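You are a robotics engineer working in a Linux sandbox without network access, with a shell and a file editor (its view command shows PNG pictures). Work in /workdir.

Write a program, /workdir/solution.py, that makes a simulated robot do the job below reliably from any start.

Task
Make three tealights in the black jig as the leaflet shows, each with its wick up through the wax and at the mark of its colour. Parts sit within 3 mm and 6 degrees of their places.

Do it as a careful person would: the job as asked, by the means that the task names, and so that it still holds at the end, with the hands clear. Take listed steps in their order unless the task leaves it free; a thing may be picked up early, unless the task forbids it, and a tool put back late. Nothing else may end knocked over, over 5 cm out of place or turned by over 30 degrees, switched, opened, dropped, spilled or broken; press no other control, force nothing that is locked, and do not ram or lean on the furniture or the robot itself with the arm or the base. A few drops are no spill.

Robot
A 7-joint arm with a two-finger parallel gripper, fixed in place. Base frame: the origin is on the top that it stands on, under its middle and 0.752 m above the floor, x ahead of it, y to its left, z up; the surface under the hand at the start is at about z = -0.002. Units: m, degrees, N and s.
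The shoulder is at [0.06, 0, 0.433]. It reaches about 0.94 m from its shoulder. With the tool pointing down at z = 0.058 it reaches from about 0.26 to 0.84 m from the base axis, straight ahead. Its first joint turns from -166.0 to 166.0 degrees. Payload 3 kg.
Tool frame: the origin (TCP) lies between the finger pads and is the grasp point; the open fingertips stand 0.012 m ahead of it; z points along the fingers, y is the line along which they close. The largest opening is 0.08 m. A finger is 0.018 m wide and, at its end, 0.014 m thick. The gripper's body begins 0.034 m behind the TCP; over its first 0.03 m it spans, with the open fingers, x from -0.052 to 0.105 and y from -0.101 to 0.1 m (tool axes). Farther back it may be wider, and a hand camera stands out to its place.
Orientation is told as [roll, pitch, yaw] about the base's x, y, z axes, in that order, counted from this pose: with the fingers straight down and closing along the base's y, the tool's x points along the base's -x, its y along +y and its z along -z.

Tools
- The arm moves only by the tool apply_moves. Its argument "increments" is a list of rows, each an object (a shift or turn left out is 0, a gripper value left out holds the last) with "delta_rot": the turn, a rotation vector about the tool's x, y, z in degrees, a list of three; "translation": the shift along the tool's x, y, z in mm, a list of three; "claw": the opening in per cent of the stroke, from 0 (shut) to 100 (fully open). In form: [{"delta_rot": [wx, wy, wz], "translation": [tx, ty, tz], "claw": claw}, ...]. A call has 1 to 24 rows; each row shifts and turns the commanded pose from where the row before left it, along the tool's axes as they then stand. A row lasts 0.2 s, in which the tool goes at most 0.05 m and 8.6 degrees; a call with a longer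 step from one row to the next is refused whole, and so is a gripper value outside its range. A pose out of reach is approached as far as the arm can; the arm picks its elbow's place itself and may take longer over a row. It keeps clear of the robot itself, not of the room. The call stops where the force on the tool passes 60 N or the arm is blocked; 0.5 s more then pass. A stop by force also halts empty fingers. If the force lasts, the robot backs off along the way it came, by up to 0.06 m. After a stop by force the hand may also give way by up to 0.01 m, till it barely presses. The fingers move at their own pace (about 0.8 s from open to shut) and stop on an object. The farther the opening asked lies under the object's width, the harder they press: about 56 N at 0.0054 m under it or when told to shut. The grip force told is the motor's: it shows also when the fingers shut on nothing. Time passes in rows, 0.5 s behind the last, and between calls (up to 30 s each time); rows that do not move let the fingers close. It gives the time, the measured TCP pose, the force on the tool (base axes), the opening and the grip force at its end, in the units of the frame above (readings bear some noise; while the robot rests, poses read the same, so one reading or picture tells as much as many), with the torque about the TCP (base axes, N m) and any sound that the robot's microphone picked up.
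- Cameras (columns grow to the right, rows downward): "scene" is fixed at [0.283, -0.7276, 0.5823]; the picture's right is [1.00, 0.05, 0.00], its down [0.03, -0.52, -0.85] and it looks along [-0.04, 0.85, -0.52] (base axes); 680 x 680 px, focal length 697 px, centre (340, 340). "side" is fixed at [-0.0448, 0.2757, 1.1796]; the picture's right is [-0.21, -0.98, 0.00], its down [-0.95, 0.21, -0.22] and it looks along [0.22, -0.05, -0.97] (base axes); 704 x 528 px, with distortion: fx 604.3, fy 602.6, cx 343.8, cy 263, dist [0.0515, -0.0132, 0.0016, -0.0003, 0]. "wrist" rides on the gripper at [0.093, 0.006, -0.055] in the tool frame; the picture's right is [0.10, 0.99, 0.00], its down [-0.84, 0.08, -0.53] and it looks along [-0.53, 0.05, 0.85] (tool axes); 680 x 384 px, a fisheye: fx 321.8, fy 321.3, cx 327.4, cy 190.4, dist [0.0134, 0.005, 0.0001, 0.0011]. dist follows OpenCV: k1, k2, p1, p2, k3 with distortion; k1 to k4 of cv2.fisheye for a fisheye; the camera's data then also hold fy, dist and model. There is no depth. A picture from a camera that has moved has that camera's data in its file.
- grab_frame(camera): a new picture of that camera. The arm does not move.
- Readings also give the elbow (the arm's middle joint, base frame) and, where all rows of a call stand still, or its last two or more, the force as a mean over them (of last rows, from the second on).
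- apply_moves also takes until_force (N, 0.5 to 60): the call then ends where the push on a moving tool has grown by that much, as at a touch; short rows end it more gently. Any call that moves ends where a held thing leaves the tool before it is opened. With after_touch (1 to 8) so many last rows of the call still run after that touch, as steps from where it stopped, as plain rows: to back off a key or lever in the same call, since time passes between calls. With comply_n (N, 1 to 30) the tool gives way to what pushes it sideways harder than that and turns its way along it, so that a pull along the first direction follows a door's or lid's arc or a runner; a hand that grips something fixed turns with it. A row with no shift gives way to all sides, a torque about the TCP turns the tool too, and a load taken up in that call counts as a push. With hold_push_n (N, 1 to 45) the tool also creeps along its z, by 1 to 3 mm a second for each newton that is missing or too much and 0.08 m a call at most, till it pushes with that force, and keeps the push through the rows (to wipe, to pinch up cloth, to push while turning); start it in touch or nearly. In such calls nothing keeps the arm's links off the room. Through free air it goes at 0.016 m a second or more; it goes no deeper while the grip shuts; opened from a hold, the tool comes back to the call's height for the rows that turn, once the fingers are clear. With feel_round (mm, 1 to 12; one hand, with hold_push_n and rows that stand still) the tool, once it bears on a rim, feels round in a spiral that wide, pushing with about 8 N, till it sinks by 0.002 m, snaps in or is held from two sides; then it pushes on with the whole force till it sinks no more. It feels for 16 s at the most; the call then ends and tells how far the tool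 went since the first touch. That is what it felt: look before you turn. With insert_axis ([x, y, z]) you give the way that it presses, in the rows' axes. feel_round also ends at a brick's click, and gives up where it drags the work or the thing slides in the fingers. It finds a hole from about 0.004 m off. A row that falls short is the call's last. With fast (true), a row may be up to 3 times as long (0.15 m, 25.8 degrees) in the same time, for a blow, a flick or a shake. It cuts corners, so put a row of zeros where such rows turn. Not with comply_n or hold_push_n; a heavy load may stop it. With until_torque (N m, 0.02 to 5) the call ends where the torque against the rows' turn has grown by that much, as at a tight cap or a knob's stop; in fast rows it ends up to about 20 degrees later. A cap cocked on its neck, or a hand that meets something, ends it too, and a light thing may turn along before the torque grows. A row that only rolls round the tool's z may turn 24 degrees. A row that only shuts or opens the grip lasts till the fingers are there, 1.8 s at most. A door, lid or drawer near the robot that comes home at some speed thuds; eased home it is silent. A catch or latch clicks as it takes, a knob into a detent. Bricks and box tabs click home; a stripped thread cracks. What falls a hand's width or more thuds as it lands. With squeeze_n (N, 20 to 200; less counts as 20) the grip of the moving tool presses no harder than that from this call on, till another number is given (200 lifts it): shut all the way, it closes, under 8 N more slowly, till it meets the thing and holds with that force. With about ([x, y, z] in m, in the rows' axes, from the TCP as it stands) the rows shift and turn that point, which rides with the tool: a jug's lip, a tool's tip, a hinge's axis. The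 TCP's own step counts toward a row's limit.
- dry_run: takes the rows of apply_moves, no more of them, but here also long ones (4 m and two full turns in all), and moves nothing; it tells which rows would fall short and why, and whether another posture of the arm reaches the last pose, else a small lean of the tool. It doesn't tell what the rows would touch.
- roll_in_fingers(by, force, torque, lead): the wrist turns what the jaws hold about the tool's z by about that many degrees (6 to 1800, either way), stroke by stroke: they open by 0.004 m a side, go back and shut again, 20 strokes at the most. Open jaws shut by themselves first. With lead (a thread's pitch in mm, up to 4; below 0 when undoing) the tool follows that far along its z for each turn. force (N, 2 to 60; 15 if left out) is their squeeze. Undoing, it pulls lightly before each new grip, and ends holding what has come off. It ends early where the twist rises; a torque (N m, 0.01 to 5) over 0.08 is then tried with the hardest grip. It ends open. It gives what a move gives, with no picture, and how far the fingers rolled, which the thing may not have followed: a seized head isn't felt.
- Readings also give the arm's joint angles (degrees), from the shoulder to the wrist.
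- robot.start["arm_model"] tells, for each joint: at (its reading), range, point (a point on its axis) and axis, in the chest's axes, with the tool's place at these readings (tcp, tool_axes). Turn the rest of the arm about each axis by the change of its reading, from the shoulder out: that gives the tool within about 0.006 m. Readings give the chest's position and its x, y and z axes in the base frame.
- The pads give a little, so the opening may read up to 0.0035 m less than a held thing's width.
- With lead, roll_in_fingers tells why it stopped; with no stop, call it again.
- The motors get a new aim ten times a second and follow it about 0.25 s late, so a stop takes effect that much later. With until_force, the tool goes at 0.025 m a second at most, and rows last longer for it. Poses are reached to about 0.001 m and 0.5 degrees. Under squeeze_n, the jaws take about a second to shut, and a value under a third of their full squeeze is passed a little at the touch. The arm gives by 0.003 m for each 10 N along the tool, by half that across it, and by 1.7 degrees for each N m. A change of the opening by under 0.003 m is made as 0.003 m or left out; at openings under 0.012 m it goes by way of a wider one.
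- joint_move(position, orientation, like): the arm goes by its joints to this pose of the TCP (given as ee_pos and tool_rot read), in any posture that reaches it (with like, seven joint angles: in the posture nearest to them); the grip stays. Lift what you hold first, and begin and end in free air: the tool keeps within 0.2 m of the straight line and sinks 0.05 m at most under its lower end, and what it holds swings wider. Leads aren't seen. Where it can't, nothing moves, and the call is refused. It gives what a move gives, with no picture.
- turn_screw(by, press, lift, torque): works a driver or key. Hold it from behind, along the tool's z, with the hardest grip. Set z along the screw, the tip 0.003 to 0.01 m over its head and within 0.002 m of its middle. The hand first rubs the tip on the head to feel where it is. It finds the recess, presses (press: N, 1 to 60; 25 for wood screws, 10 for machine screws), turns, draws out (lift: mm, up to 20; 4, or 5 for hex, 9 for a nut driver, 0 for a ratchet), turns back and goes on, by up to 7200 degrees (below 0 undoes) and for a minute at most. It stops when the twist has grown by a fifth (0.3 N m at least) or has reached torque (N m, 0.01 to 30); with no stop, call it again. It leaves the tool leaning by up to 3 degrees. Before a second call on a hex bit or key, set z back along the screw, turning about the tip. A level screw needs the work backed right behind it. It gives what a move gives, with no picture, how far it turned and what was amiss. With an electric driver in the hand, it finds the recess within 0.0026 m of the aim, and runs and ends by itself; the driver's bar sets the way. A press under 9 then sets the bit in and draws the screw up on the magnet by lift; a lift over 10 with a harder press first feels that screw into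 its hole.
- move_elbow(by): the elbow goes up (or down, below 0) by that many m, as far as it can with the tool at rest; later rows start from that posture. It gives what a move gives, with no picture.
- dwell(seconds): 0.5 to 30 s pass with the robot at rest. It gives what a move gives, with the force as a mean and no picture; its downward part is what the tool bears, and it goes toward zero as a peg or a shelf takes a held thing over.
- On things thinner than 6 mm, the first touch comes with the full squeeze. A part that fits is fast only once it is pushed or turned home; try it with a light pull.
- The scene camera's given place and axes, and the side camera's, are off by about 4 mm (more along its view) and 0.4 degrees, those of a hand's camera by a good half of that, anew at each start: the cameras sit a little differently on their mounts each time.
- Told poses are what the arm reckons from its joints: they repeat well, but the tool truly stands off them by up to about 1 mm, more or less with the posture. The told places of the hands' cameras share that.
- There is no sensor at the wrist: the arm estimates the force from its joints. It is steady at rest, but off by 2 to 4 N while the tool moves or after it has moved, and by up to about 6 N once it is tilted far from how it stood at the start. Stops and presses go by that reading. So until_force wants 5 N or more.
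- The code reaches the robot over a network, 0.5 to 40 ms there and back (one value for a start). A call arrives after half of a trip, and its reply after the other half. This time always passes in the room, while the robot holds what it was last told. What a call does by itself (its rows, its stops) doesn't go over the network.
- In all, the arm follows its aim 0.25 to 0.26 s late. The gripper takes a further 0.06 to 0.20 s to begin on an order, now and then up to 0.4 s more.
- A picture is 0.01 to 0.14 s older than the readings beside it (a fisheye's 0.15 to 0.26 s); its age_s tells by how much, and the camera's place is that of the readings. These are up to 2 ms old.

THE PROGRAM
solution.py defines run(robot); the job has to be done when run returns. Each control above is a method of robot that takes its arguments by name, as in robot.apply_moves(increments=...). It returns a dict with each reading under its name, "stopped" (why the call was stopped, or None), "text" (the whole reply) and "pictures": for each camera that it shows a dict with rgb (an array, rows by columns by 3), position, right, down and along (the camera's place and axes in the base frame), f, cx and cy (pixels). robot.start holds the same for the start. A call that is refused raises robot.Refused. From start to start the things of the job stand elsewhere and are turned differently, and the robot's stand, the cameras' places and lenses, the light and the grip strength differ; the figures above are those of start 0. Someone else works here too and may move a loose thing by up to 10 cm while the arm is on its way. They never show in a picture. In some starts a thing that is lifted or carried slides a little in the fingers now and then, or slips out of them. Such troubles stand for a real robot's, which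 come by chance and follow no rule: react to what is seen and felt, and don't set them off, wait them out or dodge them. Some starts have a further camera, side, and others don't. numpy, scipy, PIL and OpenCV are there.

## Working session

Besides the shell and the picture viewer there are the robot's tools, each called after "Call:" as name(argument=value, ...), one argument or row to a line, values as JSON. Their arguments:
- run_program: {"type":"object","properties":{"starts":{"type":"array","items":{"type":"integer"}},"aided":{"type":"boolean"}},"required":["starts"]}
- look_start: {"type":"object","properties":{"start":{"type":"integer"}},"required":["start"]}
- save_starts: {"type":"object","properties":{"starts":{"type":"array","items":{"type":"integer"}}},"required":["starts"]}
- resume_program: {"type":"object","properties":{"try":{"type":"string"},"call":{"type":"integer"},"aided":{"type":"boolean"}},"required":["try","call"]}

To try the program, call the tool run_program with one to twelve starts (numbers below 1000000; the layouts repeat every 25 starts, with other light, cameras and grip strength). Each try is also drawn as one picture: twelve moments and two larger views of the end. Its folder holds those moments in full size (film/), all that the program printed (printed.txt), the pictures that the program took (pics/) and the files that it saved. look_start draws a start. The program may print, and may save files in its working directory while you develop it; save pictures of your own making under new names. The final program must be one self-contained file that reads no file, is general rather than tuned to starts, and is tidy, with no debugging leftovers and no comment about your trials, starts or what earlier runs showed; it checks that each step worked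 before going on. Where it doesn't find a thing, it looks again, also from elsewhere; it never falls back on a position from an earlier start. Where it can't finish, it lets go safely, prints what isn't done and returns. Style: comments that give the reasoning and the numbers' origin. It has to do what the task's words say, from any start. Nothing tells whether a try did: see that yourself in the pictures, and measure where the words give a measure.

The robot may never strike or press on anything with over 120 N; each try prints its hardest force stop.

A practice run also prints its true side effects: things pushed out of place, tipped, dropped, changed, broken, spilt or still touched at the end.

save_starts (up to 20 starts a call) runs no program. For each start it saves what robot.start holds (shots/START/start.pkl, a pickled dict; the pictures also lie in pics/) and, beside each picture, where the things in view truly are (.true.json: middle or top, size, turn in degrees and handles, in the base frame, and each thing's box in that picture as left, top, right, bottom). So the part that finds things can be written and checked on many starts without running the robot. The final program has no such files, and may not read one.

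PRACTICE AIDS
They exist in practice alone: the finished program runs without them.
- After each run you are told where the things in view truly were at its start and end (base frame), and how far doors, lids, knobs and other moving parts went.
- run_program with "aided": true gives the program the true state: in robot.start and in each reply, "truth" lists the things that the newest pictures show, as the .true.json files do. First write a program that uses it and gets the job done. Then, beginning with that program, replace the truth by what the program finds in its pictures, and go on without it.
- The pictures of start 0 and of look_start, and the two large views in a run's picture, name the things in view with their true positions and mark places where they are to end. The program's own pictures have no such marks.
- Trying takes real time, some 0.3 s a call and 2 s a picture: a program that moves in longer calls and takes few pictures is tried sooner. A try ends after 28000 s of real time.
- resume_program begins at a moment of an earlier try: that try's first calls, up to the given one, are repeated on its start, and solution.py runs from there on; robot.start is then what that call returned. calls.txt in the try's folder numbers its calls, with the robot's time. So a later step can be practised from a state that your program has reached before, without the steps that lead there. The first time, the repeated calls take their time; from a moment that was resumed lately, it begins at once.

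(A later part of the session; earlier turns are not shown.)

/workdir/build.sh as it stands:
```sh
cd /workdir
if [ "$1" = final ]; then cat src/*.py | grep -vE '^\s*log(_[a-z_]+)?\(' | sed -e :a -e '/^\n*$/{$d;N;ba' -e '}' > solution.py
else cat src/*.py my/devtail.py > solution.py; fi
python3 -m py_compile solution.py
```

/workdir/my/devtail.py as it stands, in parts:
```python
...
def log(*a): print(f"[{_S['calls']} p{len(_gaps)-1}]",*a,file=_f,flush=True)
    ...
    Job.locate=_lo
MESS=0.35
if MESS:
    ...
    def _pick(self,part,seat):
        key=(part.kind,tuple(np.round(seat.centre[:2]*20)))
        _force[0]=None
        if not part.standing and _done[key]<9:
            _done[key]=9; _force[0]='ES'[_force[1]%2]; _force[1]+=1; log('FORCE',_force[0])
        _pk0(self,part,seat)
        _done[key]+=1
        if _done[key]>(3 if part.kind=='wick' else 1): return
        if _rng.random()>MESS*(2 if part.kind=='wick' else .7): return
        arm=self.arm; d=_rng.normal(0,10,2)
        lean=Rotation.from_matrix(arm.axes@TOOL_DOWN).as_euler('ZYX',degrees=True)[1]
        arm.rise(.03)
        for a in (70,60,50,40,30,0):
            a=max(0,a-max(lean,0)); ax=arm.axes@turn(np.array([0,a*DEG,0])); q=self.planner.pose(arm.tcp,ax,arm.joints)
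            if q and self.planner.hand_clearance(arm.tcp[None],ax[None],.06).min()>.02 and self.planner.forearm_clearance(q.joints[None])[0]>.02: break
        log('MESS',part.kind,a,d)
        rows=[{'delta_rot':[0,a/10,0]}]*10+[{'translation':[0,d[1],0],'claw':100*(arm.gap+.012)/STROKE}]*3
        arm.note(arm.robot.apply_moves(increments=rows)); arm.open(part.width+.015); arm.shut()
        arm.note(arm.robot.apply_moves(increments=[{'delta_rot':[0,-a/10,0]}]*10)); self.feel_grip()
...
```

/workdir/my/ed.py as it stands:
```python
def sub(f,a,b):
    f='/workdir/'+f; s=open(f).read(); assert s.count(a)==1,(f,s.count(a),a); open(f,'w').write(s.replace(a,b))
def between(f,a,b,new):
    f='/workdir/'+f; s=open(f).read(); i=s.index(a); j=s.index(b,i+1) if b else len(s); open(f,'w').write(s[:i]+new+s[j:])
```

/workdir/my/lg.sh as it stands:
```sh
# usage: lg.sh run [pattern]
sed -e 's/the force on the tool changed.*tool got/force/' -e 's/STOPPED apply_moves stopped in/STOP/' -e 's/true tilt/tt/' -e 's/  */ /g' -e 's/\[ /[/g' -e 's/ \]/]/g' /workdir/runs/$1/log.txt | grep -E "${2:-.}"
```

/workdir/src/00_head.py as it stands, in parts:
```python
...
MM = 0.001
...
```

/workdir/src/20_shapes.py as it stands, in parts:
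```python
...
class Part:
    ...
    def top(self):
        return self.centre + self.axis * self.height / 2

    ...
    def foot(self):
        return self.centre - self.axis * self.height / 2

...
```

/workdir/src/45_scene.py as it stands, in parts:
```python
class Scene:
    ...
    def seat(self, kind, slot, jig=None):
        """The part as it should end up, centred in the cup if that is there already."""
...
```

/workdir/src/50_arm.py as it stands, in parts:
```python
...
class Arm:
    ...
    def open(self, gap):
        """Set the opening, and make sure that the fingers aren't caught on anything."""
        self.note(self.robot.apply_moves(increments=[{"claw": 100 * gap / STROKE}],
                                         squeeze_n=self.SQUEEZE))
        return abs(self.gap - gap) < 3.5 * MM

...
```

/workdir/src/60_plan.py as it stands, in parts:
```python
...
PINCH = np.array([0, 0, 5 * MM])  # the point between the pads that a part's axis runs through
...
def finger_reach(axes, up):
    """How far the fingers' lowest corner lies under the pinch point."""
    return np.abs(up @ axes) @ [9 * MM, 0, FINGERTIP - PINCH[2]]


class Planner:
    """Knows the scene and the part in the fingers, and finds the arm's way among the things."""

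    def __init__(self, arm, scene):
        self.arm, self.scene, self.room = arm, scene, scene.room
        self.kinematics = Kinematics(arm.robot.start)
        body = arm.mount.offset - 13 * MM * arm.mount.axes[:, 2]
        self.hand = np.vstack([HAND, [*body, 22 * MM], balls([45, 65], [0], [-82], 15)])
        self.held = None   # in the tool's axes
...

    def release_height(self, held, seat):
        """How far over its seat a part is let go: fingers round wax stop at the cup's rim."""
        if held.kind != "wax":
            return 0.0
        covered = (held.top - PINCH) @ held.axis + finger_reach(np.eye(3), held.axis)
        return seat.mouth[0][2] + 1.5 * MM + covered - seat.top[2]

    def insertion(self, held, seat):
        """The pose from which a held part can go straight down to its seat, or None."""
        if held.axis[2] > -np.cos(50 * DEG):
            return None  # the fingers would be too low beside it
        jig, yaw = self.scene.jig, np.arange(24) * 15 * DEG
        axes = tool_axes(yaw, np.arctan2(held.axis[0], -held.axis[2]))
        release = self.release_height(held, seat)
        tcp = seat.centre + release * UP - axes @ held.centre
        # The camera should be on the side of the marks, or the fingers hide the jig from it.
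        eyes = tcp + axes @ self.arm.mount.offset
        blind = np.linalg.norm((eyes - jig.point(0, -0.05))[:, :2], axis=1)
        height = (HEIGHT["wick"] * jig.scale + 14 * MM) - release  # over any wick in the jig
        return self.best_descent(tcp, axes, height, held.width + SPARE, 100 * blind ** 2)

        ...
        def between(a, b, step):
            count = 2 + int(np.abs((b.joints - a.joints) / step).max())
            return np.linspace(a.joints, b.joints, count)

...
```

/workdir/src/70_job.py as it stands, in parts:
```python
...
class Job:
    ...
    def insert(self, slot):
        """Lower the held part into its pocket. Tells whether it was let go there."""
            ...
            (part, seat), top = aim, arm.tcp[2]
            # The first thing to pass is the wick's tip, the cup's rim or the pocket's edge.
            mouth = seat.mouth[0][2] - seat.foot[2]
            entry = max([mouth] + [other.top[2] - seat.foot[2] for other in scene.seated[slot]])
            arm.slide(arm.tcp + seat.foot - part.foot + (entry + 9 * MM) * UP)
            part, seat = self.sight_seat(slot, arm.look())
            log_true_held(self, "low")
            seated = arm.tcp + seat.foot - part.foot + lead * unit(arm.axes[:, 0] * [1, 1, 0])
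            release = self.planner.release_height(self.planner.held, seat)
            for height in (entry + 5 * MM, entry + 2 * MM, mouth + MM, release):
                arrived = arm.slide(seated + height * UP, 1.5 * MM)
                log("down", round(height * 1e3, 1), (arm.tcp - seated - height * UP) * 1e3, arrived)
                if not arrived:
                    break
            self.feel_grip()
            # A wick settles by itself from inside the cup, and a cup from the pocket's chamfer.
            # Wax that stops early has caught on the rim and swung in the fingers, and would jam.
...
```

```bash
cd /workdir && grep -n -E "STOPPED" runs/035_start21/log.txt | grep -v "changed by\|left the tool" | cut -c1-300; sh my/lg.sh 035_start21 | grep -v -E '\] (b|jig_in|update|inhand)' | grep -B5 -A3 -E " 7[01] N|passed" | cut -c1-170; echo; sh my/lg.sh 035_start22 | grep -E 'TROUBLE|MESS|==|grip |stage' | cut -c1-130 | sed -n '12,60p'
```

```text
229:[344 p122] STOPPED apply_moves stopped in row 1: the force on the tool passed its limit at 71 N (the readings are from after the stop); the commanded pose is now the measured one [0.7, 2.4, 0.7]
[332 p118] == advance wick 1
[338 p121] FORCE E
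[338 p121] grip wick [363.3 630.7 8.9] tilt 98.6 m0.65 ev54 ERR [-0.7 -0.3 -0.1] tt 99
[338 p121] grip pose [345.3 640.9 71.5] [-119.6 0. 0.] [66. 58. -0. 84. 0. 38. -174.] cost 0.00
[341 p122] pre wick [363.8 630.3 8.9] tilt 98.6 m0.52 ev48 ERR [-0.2 -0.7 -0.1] tt 99
[344 p122] STOP row 1: the force on the tool passed its limit at 71 N (the readings are from after the stop); the commanded pose is now the measured one [0.7, 2.4, 0.7]
[344 p122] gap 0.0 2.720294019176167 [0.2 1.6 0.6]
[346 p123] held moved [0.1 0.4 -4.2] 0.0 wick [364.4 629.4 58.3] tilt 90.3 m0.65 ev22 ERR [-0.6 -2.6 -0.7] tt 89
[346 p123] stage pose [167.7 436.4 60.8] [-120. 10. 0.] [83. 37. -6. 145. -2. -11. -159.] cost 12.65

[198 p76] grip pose [443.4 506.7 93.] [-1.1 -0.3 0.2] [53. 46. -0. 104. -0. 29. 54.] cost 0.10
[207 p78] MESS wick 60 [27.4 -1.4]
[211 p78] TROUBLE the wick slipped out of the fingers
[211 p78] == advance wick 0
[218 p81] grip wick [436. 508.8 13.9] tilt 98.0 m0.76 ev51 ERR [-0. -0.2 -0.1] tt 99
[218 p81] grip pose [417.6 508.8 76.] [90.1 0. 0.] [55. 47. 0. 106. 0. 27. -35.] cost 0.00
[226 p83] stage pose [412.7 74.6 64.6] [0. 0. 0.] [12. 31. 0. 156. 0. -6. 12.] cost 12.61
[240 p86] == advance wick 0
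[250 p89] grip wick [412.3 55.1 4.1] tilt 99.8 m0.70 ev43 ERR [0.3 -0.9 1.1] tt 99
[250 p89] grip pose [412.3 53.4 59.] [90.8 -19.8 -0.] [-38. 40. 34. 155. 15. -6. -115.] cost 3.28
[259 p91] stage pose [298.6 229.3 86.2] [120. 75. -0.] [96. 49. -23. 131. -34. 67. -16.] cost 1.40
[278 p94] == advance wick 0
[284 p97] grip wick [303.1 220.6 41.5] tilt 0.0 m0.83 ev46 ERR [0.1 -0.4 0.5] tt 0
[284 p97] grip pose [303.1 220.6 105.1] [60. 0. 0.] [42. 20. 0. 164. 0. -4. -18.] cost 0.09
[311 p105] == advance wick 1
[318 p108] grip wick [403.6 541. 29.5] tilt 0.0 m0.80 ev43 ERR [-0.4 0. 0.5] tt 0
[318 p108] grip pose [403.6 541. 93.1] [-30. 0. 0.] [58. 47. 0. 103. 0. 31. 88.] cost 0.09
[327 p110] MESS wick 70 [-22.2 -11.9]
[331 p110] TROUBLE the wick slipped out of the fingers
[331 p110] == advance wick 1
[338 p113] grip wick [395. 531.9 14.] tilt 99.5 m0.69 ev48 ERR [1. -1.1 -0.] tt 99
[338 p113] grip pose [395.7 530. 69.9] [107.6 -24.5 -0.] [31. 52. 25. 113. 16. 7. -78.] cost 2.76
[346 p115] stage pose [297.9 230.4 85.6] [120. 75. -0.] [96. 49. -23. 130. -34. 67. -16.] cost 1.04
[363 p118] == advance wick 1
[369 p121] grip wick [303.1 220.4 40.4] tilt 0.0 m0.85 ev47 ERR [0.1 0.4 -0.6] tt 0
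[369 p121] grip pose [303.1 220.4 103.9] [-15. 0. 0.] [42. 20. 0. 164. 0. -4. 57.] cost 0.09
[397 p129] == advance wick 2
[404 p132] grip wick [207.9 457.8 18.7] tilt 0.4 m0.79 ev43 ERR [-0.1 -0.2 0.7] tt 0
[404 p132] grip pose [207.6 457.1 83.4] [66.7 -7.8 -0.2] [74. 34. -2. 140. -1. -2. 7.] cost 0.26
[414 p134] MESS wick 70 [-11.3 7.4]
[418 p134] TROUBLE the wick slipped out of the fingers
[418 p134] == advance wick 2
[424 p137] grip wick [200.3 459.3 3.5] tilt 98.3 m0.64 ev48 ERR [0.3 0.3 0.5] tt 99
[424 p137] grip pose [191.6 443.1 65.6] [-28.1 0. 0.] [73. 35. 0. 139. 0. 7. 102.] cost 0.00
[433 p139] stage pose [171.1 342.2 66.5] [60. 5. 0.] [70. 29. 2. 154. 1. 2. 10.] cost 12.61
[447 p142] == advance wick 2
[453 p145] grip wick [156.5 350.6 2.4] tilt 98.7 m0.70 ev49 ERR [1.5 -0.4 -0.6] tt 99
[453 p145] grip pose [153.2 352.4 59.4] [150.9 48.7 0.] [122. 42. -28. 138. -33. 39. -23.] cost 2.98
[462 p147] stage pose [365.7 262.4 91.1] [-150. -40. 0.] [36. 37. 3. 123. 4. 60. -175.] cost 1.26
[477 p150] == advance wick 2
[483 p153] grip wick [359.8 258.8 41.8] tilt 0.0 m0.84 ev46 ERR [-0.2 -0.2 0.8] tt 0
[483 p153] grip pose [359.2 258.5 106.5] [30. -7.5 0.] [46. 25. -4. 157. -1. -8. 13.] cost 0.40
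[510 p161] == advance wax 0
[516 p164] grip red wax [313.1 372. 20.1] tilt 0.0 m0.89 ev91 ERR [0.1 -1. 0.1] tt 0
[516 p164] grip pose [313.1 372. 78.4] [0. 0. 0.] [56. 32. 0. 142. 0. 6. 56.] cost 0.09
[526 p166] MESS wax 70 [4.3 -13.3]
[530 p166] TROUBLE the wax slipped out of the fingers
[530 p166] == advance wax 0
[552 p176] grip red wax [307. 268.4 16.1] tilt 89.4 m0.78 ev71 ERR [0. 0.4 0.1] tt 90
```

```bash
cd /workdir && sh my/lg.sh 035_start22 | grep -v -E '\] (b|jig_in|update|sight|pre|gap)' | awk -F'[[ ]' '$2>=552' | cut -c1-140 | head -70
```

```text
[552 p176] FORCE S
[552 p176] grip red wax [307. 268.4 16.1] tilt 89.4 m0.78 ev71 ERR [0. 0.4 0.1] tt 90
[552 p176] grip pose [306.2 277.7 72.2] [95.2 40. -0.] [72. 36. -14. 134. -20. 46. -18.] cost 1.47
[560 p178] held moved [0.5 -0.1 0.7] -0.0 red wax [306.4 267.2 61.] tilt 89.9 m0.92 ev39 ERR [0.4 0.2 -0.] tt 90
[560 p178] inhand wax [0.7 0.1 15.6] tt 90 clock 831.9
[560 p178] stage pose [217.7 467.1 71.6] [90. 40. 0.] [79. 49. -5. 102. -7. 68. -10.] cost 12.71
[573 p181] check 0 off [-0.4 -0.1 0.2] cup [402.5 248.2 23.9] tilt 0.5 m0.88 ev75 ERR [0.5 -0.8 -0.1] tt 0
[573 p181] check 0 off [1.4 0.3 -0.1] wick [403.8 248.4 32.] tilt 0.8 m0.49 ev6 ERR [1.8 -0.6 -1.] tt 0
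[573 p181] check 0 off [0.7 0.6 2.7] wax [403.1 248.7 27.5] tilt 2.3 m0.48 ev20 ERR [185.1 -181.3 11.5] tt 90
[573 p181] == advance wax 0
[579 p184] grip red wax [218.9 429.3 14.9] tilt 89.8 m0.84 ev84 ERR [0.9 -0.7 -1.1] tt 90
[579 p184] grip pose [222.7 429.3 63.1] [0.4 49.8 -0.] [34. 48. 22. 118. 28. 53. 29.] cost 1.29
[584 p185] STOP row 9: force [-0.3, -2.4, -0.4]
[587 p186] held moved [3.5 -0.2 -1.6] -1.9 red wax [217.9 429.2 63.1] tilt 87.8 m0.84 ev56 ERR [-0.1 0.2 3.1] tt 90
[587 p186] inhand wax [-0.7 -0.2 7.] tt 90 clock 875.7
[587 p186] insert pose [400.8 248.8 81.4] [-15. -38. 0.] [107. 59. -48. 152. -5. -19. 96.] cost 0.63
[595 p187] held moved [0.8 -0.1 -0.6] 0.1 red wax [401.7 248.7 75.7] tilt 0.1 m0.81 ev53 ERR [-4.3 0.7 -0.3] tt 2
[595 p187] inhand wax [-1. 0.3 7.3] tt 2 clock 887.4
[597 p188] inhand low wax [-1.4 -0.3 7.2] tt 2 clock 888.9
[598 p188] down 40.3 [-0.6 0.3 -0.2] True
[599 p188] down 37.3 [0.1 0.2 0.2] True
[600 p188] down 20.8 [-0.2 -0.8 -0.1] True
[601 p188] down 21.2 [0.3 0.1 -0.5] True
[602 p189] inhand release wax [-1.3 0.6 7.] tt 2 clock 894.9
[615 p192] check 0 off [-0.4 -0.5 0.1] cup [402.3 248. 23.6] tilt 1.2 m0.44 ev20 ERR [0.3 -1. -0.4] tt 0
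[615 p192] check 0 off [-2.3 0.5 1.4] wick [400.4 249. 33.4] tilt 1.1 m0.34 ev2 ERR [-0.6 0. 0.4] tt 4
[615 p192] check 0 off [-1.1 0.2 12.7] red wax [401.7 248.7 37.4] tilt 8.8 m0.63 ev36 ERR [-0.3 -0.3 0.4] tt 13
[622 p195] check 0 off [0.3 -0.7 1.6] cup [402.4 248. 25.3] tilt 2.5 m0.42 ev19 ERR [0.4 -1. 1.3] tt 0
[622 p195] check 0 off [-2.5 0.7 1.3] wick [399.6 249.3 33.5] tilt 0.5 m0.38 ev3 ERR [-1.4 0.3 0.5] tt 4
[622 p195] check 0 off [-0.7 0. 12.4] red wax [401.4 248.7 37.2] tilt 10.8 m0.71 ev43 ERR [-0.6 -0.3 0.2] tt 13
[622 p195] grip red wax [401.4 248.7 37.2] tilt 10.8 m0.71 ev43 ERR [-0.6 -0.3 0.2] tt 13
[622 p195] grip pose [399.4 249.1 96.4] [-12.6 -3.3 0.] [42. 27. -5. 149. -3. 2. 54.] cost 0.13
[631 p197] held moved [-0.2 -0.5 -0.5] -1.2 red wax [401.2 248.1 82.3] tilt 12.0 m0.38 ev13 ERR [0.2 -0.9 0.3] tt 13
[631 p197] inhand wax [-1.6 0.7 14.5] tt 13 clock 941.9
[638 p200] check 0 off [-0.4 -0. -0.3] cup [402.1 248. 23.4] tilt 0.3 m0.07 ev-21 ERR [54.1 35. -0.6] tt 0
[638 p200] check 0 off [-0. -0.4 -0.5] wick [402.5 247.6 31.6] tilt 0.2 m0.00 ev-8 ERR [-32.5 -37.4 18.6] tt 139
[638 p200] == advance cup 0
[638 p200] stage pose [218. 324.8 68.1] [60. 10. 0.] [63. 29. 1. 151. 1. 11. 3.] cost 0.20
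[801 p254] grip cup [474.4 298.4 11.1] tilt 0.0 m0.70 ev74 ERR [0.4 -0.6 1.1] tt 0
[801 p254] grip pose [474.4 298.4 68.7] [0. 0. 0.] [36. 38. 0. 130. 0. 13. 36.] cost 0.35
[812 p256] held moved [-0. -0.4 0.2] -0.6 cup [474.2 298.3 55.8] tilt 0.6 m0.71 ev40 ERR [0.2 -0.7 0.8] tt 0
[812 p256] inhand cup [0.2 0.5 14.2] tt 0 clock 1233.2
[812 p256] insert pose [402.9 248.4 88.2] [0. 0.5 0.] [35. 28. 0. 147. 0. 5. 35.] cost 0.16
[814 p257] held moved [-0.2 0. 0.3] 0.2 cup [402.4 247.9 74.3] tilt 0.3 m0.66 ev35 ERR [-0.6 -0.1 0.3] tt 1
[814 p257] inhand cup [-0.6 0.1 14.1] tt 1 clock 1234.9
[816 p258] inhand low cup [0.1 -0.3 14.5] tt 1 clock 1237.8
[817 p258] down 14.3 [-0.5 0.3 -0.6] True
[818 p258] down 11.3 [-0. -0.7 -0.4] True
[819 p258] down 10.3 [0.5 0.5 0.6] True
[820 p258] down 0.0 [0.2 -0.3 0.4] True
[821 p259] inhand release cup [-0.4 0.6 14.2] tt 0 clock 1242.7
[831 p262] check 0 off [0.4 -0.2 0.1] cup [402.7 248.3 23.8] tilt 0.2 m0.84 ev71 ERR [-0.3 -0.7 -0.2] tt 0
[831 p262] == advance wick 0
[1140 p353] TROUBLE no wick was found that can be gripped
[1147 p356] check 0 off [0.4 -0.1 0.2] cup [402.7 248.5 23.8] tilt 0.2 m0.90 ev79 ERR [-0.3 -0.5 -0.2] tt 0
[1147 p356] check 0 off [0.1 -0.1 0.1] wick [402.8 248.4 32.2] tilt 0.1 m0.00 ev-6 ERR [-32.2 -36.6 19.2] tt 139
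[1147 p356] check 0 off [0. 0.1 3.3] wax [402.7 248.6 28.1] tilt 0.8 m0.51 ev23 ERR [184.7 -75.4 19.1] tt 0
[1147 p356] == advance wick 0
[1367 p426] TROUBLE no wick was found that can be gripped
[1373 p429] check 0 off [0.3 -0.2 0.3] cup [402.8 248.4 23.9] tilt 0.2 m0.89 ev77 ERR [-0.2 -0.6 -0.1] tt 0
[1373 p429] check 0 off [-0.1 -0.1 -0.1] wick [402.8 248.3 32.] tilt 0.1 m0.00 ev-6 ERR [-32.2 -36.7 19.] tt 139
[1373 p429] check 0 off [0.5 0.5 3.] wax [403.3 248.9 27.8] tilt 2.7 m0.51 ev23 ERR [185.3 -75.1 18.8] tt 0
[1373 p429] == advance wick 0
[1392 p435] TROUBLE no wick was found that can be gripped
[1399 p438] check 0 off [0.4 -0.1 0.2] cup [402.7 248.3 24.1] tilt 0.3 m0.89 ev75 ERR [-0.3 -0.7 0.1] tt 0
[1399 p438] check 0 off [-0. 0. 0.] wick [402.7 248.3 32.3] tilt 0.0 m0.00 ev-6 ERR [-32.3 -36.7 19.3] tt 139
[1399 p438] check 0 off [0.8 -0.6 2.4] wax [403.5 247.7 27.3] tilt 1.0 m0.53 ev24 ERR [185.5 -76.3 18.3] tt 0
[1399 p438] == advance wick 0
[1413 p441] TROUBLE no wick was found that can be gripped
[1422 p444] check 0 off [0.5 -0.2 0.1] cup [402.7 248.2 23.8] tilt 0.3 m0.85 ev71 ERR [-0.3 -0.8 -0.2] tt 0
```

```bash
cd /workdir && python3 - <<'E'
import sys; sys.path.insert(0,'my')
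from ed import *
between('src/60_plan.py','    def release_height(','    def insertion(','')
sub('src/60_plan.py','''        release = self.release_height(held, seat)
''','')
sub('src/60_plan.py','''            return None  # the fingers would be too low beside it
''','''            return None  # the fingers would be too low beside it
        release = release_height(held, seat)
        if seat.foot[2] + release > seat.mouth[0][2] - 5 * MM:
            return None  # wax that is let go before it is well inside the cup may tip and jam
''')
sub('src/60_plan.py','''class Planner:''','''def release_height(held, seat):
    """How far over its seat a part is let go: fingers round wax have to stop at the cup's rim."""
    if held.kind != "wax":
        return 0.0
    covered = (held.top - PINCH) @ held.axis + finger_reach(np.eye(3), held.axis)
    return seat.mouth[0][2] + 1.5 * MM + covered - seat.top[2]


class Planner:''')
sub('src/70_job.py','self.planner.release_height(','release_height(')
E
python3 - <<'E'
import glob,re,numpy as np
R=[]
for f in sorted(glob.glob('/workdir/runs/0[23]*/log.txt')):
    kind=None;D=[]
    for l in open(f):
        if '== advance' in l: kind=l.split()[-2]
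        if '] insert pose' in l: D=[]
        if '] down' in l and kind=='wax':
            D.append(float(l.split()[3]))
            if len(D)==4: R.append((round(D[2]-1-D[3],1),f[14:-8]))
R.sort(); print(len(R),R[:22],np.percentile([r[0] for r in R],[5,50,95]))
E
```

```text
289 [(-1.8, '022_start106'), (-1.8, '022_start106'), (-1.8, '022_start106'), (-1.6, '020_start8'), (-1.6, '020_start8'), (-1.6, '020_start8'), (-1.4, '035_start22'), (8.2, '031_start1'), (8.4, '024_start123'), (8.4, '034_start320'), (8.6, '025_start205'), (8.8, '024_start120'), (8.8, '029_start222'), (9.0, '022_start106'), (9.0, '034_start311'), (9.1, '020_start5'), (9.1, '022_start106'), (9.1, '025_start207'), (9.1, '029_start217'), (9.2, '023_start118'), (9.2, '024_start201'), (9.2, '031_start20')] [ 9.04 10.7  13.1 ]
```

```bash
cd /workdir && python3 - <<'E'
import sys; sys.path.insert(0,'my')
from ed import *
sub('my/devtail.py',"if not part.standing and _done[key]<9:","if 0 and not part.standing and _done[key]<9:")
sub('my/devtail.py',"MESS*(2 if part.kind=='wick' else .7)","{'wick':.15,'cup':.2,'wax':1}[part.kind]")
E
sh build.sh
```

```text
(no output)
```

Call:
run_program(
  starts=[22,6,8,14],
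  aided=true,
)

```text
start 22: the program ran to its end; ended at 953 s after 651 calls; force stops 0; side effects: none; picture: runs/036_start22/film.png
truly, at the start (base frame, m): wicking jig middle [0.344, 0.22, 0.011], turned -147.0 degrees; steel candle cup middle [0.452, 0.362, 0.021], turned 68.0 degrees; waxed wick middle [0.208, 0.458, 0.018], turned -42.0 degrees; red wax blank middle [0.313, 0.372, 0.02], turned 150.0 degrees; steel candle cup middle [0.366, -0.063, 0.021], turned -63.0 degrees; waxed wick middle [0.404, 0.541, 0.029], turned -9.0 degrees; yellow wax blank middle [0.492, 0.575, 0.02], turned -86.0 degrees; steel candle cup middle [0.261, -0.078, 0.021], turned 117.0 degrees; waxed wick middle [0.443, 0.507, 0.029], turned 9.0 degrees; green wax blank middle [0.273, 0.012, 0.02], turned -17.0 degrees; cup and wick board middle [0.394, 0.469, 0.005], turned -91.0 degrees
truly, at the end (base frame, m): wicking jig middle [0.344, 0.22, 0.011], turned -147.0 degrees; steel candle cup middle [0.293, 0.178, 0.024], turned -88.0 degrees; waxed wick middle [0.293, 0.178, 0.033], turned 111.0 degrees; red wax blank middle [0.402, 0.249, 0.025], turned -50.0 degrees; steel candle cup middle [0.402, 0.249, 0.024], turned -168.0 degrees; waxed wick middle [0.348, 0.214, 0.033], turned -81.0 degrees; yellow wax blank middle [0.347, 0.213, 0.025], turned 7.0 degrees; steel candle cup middle [0.348, 0.213, 0.024], turned 133.0 degrees; waxed wick middle [0.401, 0.249, 0.033], turned 39.0 degrees; green wax blank middle [0.293, 0.178, 0.025], turned 47.0 degrees; yellow t-shirt middle [0.619, 0.217, 0.045], its own corners (two of the hem, then the upper outer ends) [[0.527, 0.27, 0.001], [0.556, 0.248, 0.001], [0.518, 0.189, 0.03], [0.521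, 0.202, 0.003]], the middle of its top edge [0.674, 0.189, 0.078], 12% lying open; cup and wick board middle [0.394, 0.469, 0.005], turned -91.0 degrees
Pocket 1: the wax slipped out of the fingers.
Pocket 1: the fingers met something on their way to the wax.
Pocket 2: the wax slipped out of the fingers.
Pocket 3: the wax slipped out of the fingers.
All three tealights are made.

start 6: the program ran to its end; ended at 834 s after 596 calls; force stops 0; side effects: none; picture: runs/036_start6/film.png
truly, at the start (base frame, m): wicking jig middle [0.291, 0.458, 0.007], turned -26.0 degrees; steel candle cup middle [0.211, 0.781, 0.018], turned 21.0 degrees; waxed wick middle [0.189, 0.677, 0.025], turned 41.0 degrees; red wax blank middle [0.28, 0.301, 0.016], turned -78.0 degrees; steel candle cup middle [0.32, 0.627, 0.018], turned 132.0 degrees; waxed wick middle [0.29, 0.742, 0.025], turned 131.0 degrees; yellow wax blank middle [0.367, 0.111, 0.016], turned -95.0 degrees; steel candle cup middle [0.456, 0.593, 0.014], turned 157.0 degrees; waxed wick middle [0.381, 0.639, 0.025], turned 16.0 degrees; green wax blank middle [0.213, 0.143, 0.016], turned 47.0 degrees; wax blank board middle [0.291, 0.193, 0.001], turned -101.0 degrees; tealight leaflet middle [0.552, 0.09, 0.128], turned -95.0 degrees; yellow t-shirt middle [0.589, 0.49, 0.041], its own corners (two of the hem, then the upper outer ends) [[0.496, 0.54, -0.003], [0.525, 0.519, -0.003], [0.489, 0.459, 0.026], [0.492, 0.472, -0.001]], the middle of its top edge [0.646, 0.463, 0.074], 12% lying open
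truly, at the end (base frame, m): wicking jig middle [0.291, 0.459, 0.007], turned -26.0 degrees; steel candle cup middle [0.354, 0.436, 0.021], turned 155.0 degrees; waxed wick middle [0.294, 0.465, 0.03], turned 70.0 degrees; red wax blank middle [0.235, 0.494, 0.022], turned -175.0 degrees; steel candle cup middle [0.235, 0.494, 0.021], turned -125.0 degrees; waxed wick middle [0.235, 0.494, 0.03], turned 24.0 degrees; yellow wax blank middle [0.294, 0.465, 0.022], turned -48.0 degrees; steel candle cup middle [0.294, 0.465, 0.021], turned 94.0 degrees; waxed wick middle [0.353, 0.436, 0.03], turned 25.0 degrees; green wax blank middle [0.354, 0.436, 0.022], turned 75.0 degrees; wax blank board middle [0.291, 0.193, 0.001], turned -101.0 degrees
Pocket 3: the wick slipped out of the fingers.
Pocket 3: the wick slipped out of the fingers.
Pocket 1: the wax slipped out of the fingers.
Pocket 2: the wax slipped out of the fingers.
Pocket 3: the wax slipped out of the fingers.
All three tealights are made.

start 8: the program ran to its end; ended at 777 s after 541 calls; force stops 0; side effects: none; picture: runs/036_start8/film.png
truly, at the start (base frame, m): wicking jig middle [0.363, -0.002, 0.004], turned -56.0 degrees; steel candle cup middle [0.582, 0.332, 0.015], turned 42.0 degrees; waxed wick middle [0.455, 0.248, 0.023], turned -110.0 degrees; red wax blank middle [0.274, -0.119, 0.013], turned -70.0 degrees; steel candle cup middle [0.728, 0.235, 0.015], turned -31.0 degrees; waxed wick middle [0.551, 0.252, 0.023], turned -154.0 degrees; yellow wax blank middle [0.566, 0.169, 0.013], turned -104.0 degrees; steel candle cup middle [0.267, -0.193, 0.015], turned -129.0 degrees; waxed wick middle [0.572, 0.209, 0.023], turned -39.0 degrees; green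 wax blank middle [0.183, -0.223, 0.013], turned 56.0 degrees; yellow t-shirt middle [0.64, -0.143, 0.037], its own corners (two of the hem, then the upper outer ends) [[0.589, -0.05, -0.007], [0.602, -0.083, -0.007], [0.539, -0.114, 0.022], [0.549, -0.104, -0.005]], the middle of its top edge [0.672, -0.196, 0.07], 12% lying open; cup and wick board middle [0.561, 0.218, -0.003], turned -131.0 degrees; mould half middle [0.837, 0.131, 0.045], turned -59.0 degrees
truly, at the end (base frame, m): wicking jig middle [0.363, -0.002, 0.004], turned -56.0 degrees; steel candle cup middle [0.329, 0.063, 0.019], turned 88.0 degrees; waxed wick middle [0.411, -0.058, 0.029], turned -154.0 degrees; red wax blank middle [0.329, 0.063, 0.02], turned -42.0 degrees; steel candle cup middle [0.411, -0.058, 0.019], turned 145.0 degrees; waxed wick middle [0.329, 0.063, 0.029], turned -124.0 degrees; yellow wax blank middle [0.369, 0.003, 0.02], turned 40.0 degrees; steel candle cup middle [0.369, 0.003, 0.019], turned -68.0 degrees; waxed wick middle [0.369, 0.003, 0.029], turned -52.0 degrees; green wax blank middle [0.411, -0.059, 0.02], turned 105.0 degrees; yellow t-shirt middle [0.64, -0.143, 0.037], its own corners (two of the hem, then the upper outer ends) [[0.589, -0.05, -0.007], [0.602, -0.083, -0.007], [0.539, -0.114, 0.022], [0.549, -0.104, -0.005]], the middle of its top edge [0.672, -0.196, 0.07], 12% lying open; cup and wick board middle [0.561, 0.218, -0.003], turned -131.0 degrees
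Pocket 1: the wax slipped out of the fingers.
Pocket 2: the wax slipped out of the fingers.
Pocket 3: the wax slipped out of the fingers.
All three tealights are made.

start 14: the program ran to its end; ended at 1204 s after 790 calls; force stops 0; side effects: none; picture: runs/036_start14/film.png
truly, at the start (base frame, m): wicking jig middle [0.258, 0.126, 0.007], turned 154.0 degrees; steel candle cup middle [0.264, 0.36, 0.017], turned -9.0 degrees; waxed wick middle [0.188, 0.371, 0.014], turned -87.0 degrees; red wax blank middle [0.434, 0.5, 0.016], turned -55.0 degrees; steel candle cup middle [0.171, -0.204, 0.017], turned -97.0 degrees; waxed wick middle [0.382, 0.436, 0.026], turned 127.0 degrees; yellow wax blank middle [0.26, -0.097, 0.016], turned -17.0 degrees; steel candle cup middle [0.338, -0.213, 0.017], turned -49.0 degrees; waxed wick middle [0.416, 0.309, 0.026], turned -142.0 degrees; green wax blank middle [0.339, 0.463, 0.016], turned -2.0 degrees; cup and wick board middle [0.34, 0.406, -0.001], turned -91.0 degrees; mould half middle [0.627, 0.356, 0.044], turned 46.0 degrees; mould half middle [0.068, 0.554, 0.044], turned 61.0 degrees; yellow t-shirt middle [0.58, 0.133, 0.039], its own corners (two of the hem, then the upper outer ends) [[0.487, 0.186, -0.005], [0.516, 0.165, -0.005], [0.479, 0.105, 0.024], [0.482, 0.119, -0.003]], the middle of its top edge [0.635, 0.105, 0.072], 12% lying open
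truly, at the end (base frame, m): wicking jig middle [0.257, 0.127, 0.007], turned 154.0 degrees; steel candle cup middle [0.253, 0.119, 0.022], turned -39.0 degrees; red wax blank middle [0.319, 0.087, 0.023], turned -136.0 degrees; steel candle cup middle [0.32, 0.087, 0.022], turned -67.0 degrees; waxed wick middle [0.253, 0.119, 0.032], turned 163.0 degrees; yellow wax blank middle [0.253, 0.119, 0.023], turned 53.0 degrees; steel candle cup middle [0.186, 0.151, 0.022], turned -146.0 degrees; waxed wick middle [0.319, 0.088, 0.032], turned 128.0 degrees; green wax blank middle [0.186, 0.151, 0.023], turned -47.0 degrees; yellow t-shirt middle [0.58, 0.133, 0.039], its own corners (two of the hem, then the upper outer ends) [[0.487, 0.186, -0.005], [0.516, 0.165, -0.005], [0.479, 0.105, 0.024], [0.482, 0.119, -0.003]], the middle of its top edge [0.635, 0.105, 0.072], 12% lying open; cup and wick board middle [0.34, 0.406, -0.001], turned -91.0 degrees; mould half middle [0.627, 0.356, 0.044], turned 46.0 degrees
Pocket 2: the cup slipped out of the fingers.
Pocket 3: the cup slipped out of the fingers.
Pocket 2: the wick slipped out of the fingers.
Pocket 1: the wax slipped out of the fingers.
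Pocket 2: the wax slipped out of the fingers.
Pocket 3: the wax slipped out of the fingers.
All three tealights are made.
```

```bash
cd /workdir && sed -i 's/^MESS=0.35/MESS=0/' my/devtail.py && python3 - <<'E'
import sys; sys.path.insert(0,'my')
from ed import *
between('src/00_head.py','"""Make three','Lengths are in','''"""Make three tealights in the black jig.

The leaflet's steps are: a cup into each pocket, a wick into each cup, and then over
each wick the wax blank that has the colour of the pocket's mark.

Everything is found with the wrist camera. A sweep round the base gives the jig,
a map of the room and the rough places of the parts. Outlines of the known shapes
are fitted to the edges in several pictures, which also calibrates the camera on
its bracket. Each part is measured again just before it is gripped, once more in
the fingers over its pocket, and a last time after it has been let go. A part that
has been moved or has slipped is searched for, stood up if it lies, and taken anew.

''')
E
sh build.sh final && python3 my/unused.py; wc -l solution.py; tail -22 solution.py; grep -nE "truth|open\(|pickle|debug|TODO|start [0-9]" solution.py; md5sum solution.py
```

```text
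undefined work trouble
undefined run trouble
1959 solution.py
        if self.planner.held:  # no way to a free spot: lower it where it is till it touches
            arm.slide(np.array([*arm.tcp[:2], self.scene.room.table + FINGERTIP]))
            self.let_go()
        self.stand_clear()
        arm.open(STROKE)

    def report(self):
        scene = self.scene
        missing = [f"the {kind} of the {colour} tealight"
                   for colour, stack in zip(scene.colours, scene.seated)
                   for kind in KINDS[len(stack):]]
        print(f"Not done: {', '.join(missing)}." if missing else "All three tealights are made.")


def run(robot):
    job = Job(robot)
    for step in (job.work, job.withdraw):
        try:
            step()
        except (Trouble, robot.Refused) as trouble:
            print(f"Stopped: {trouble}.")
    job.report()
1235:    def open(self, gap):
1242:        self.open(0.0)
1766:        arm.open(over.gap)
1791:        if not arm.open(width + SPARE):
1792:            arm.open(arm.gap - 4 * MM)  # they spread against something, and mustn't lift it
1942:        arm.open(STROKE)
8ba51891ba5267ea8e170048bac576ed  solution.py
```

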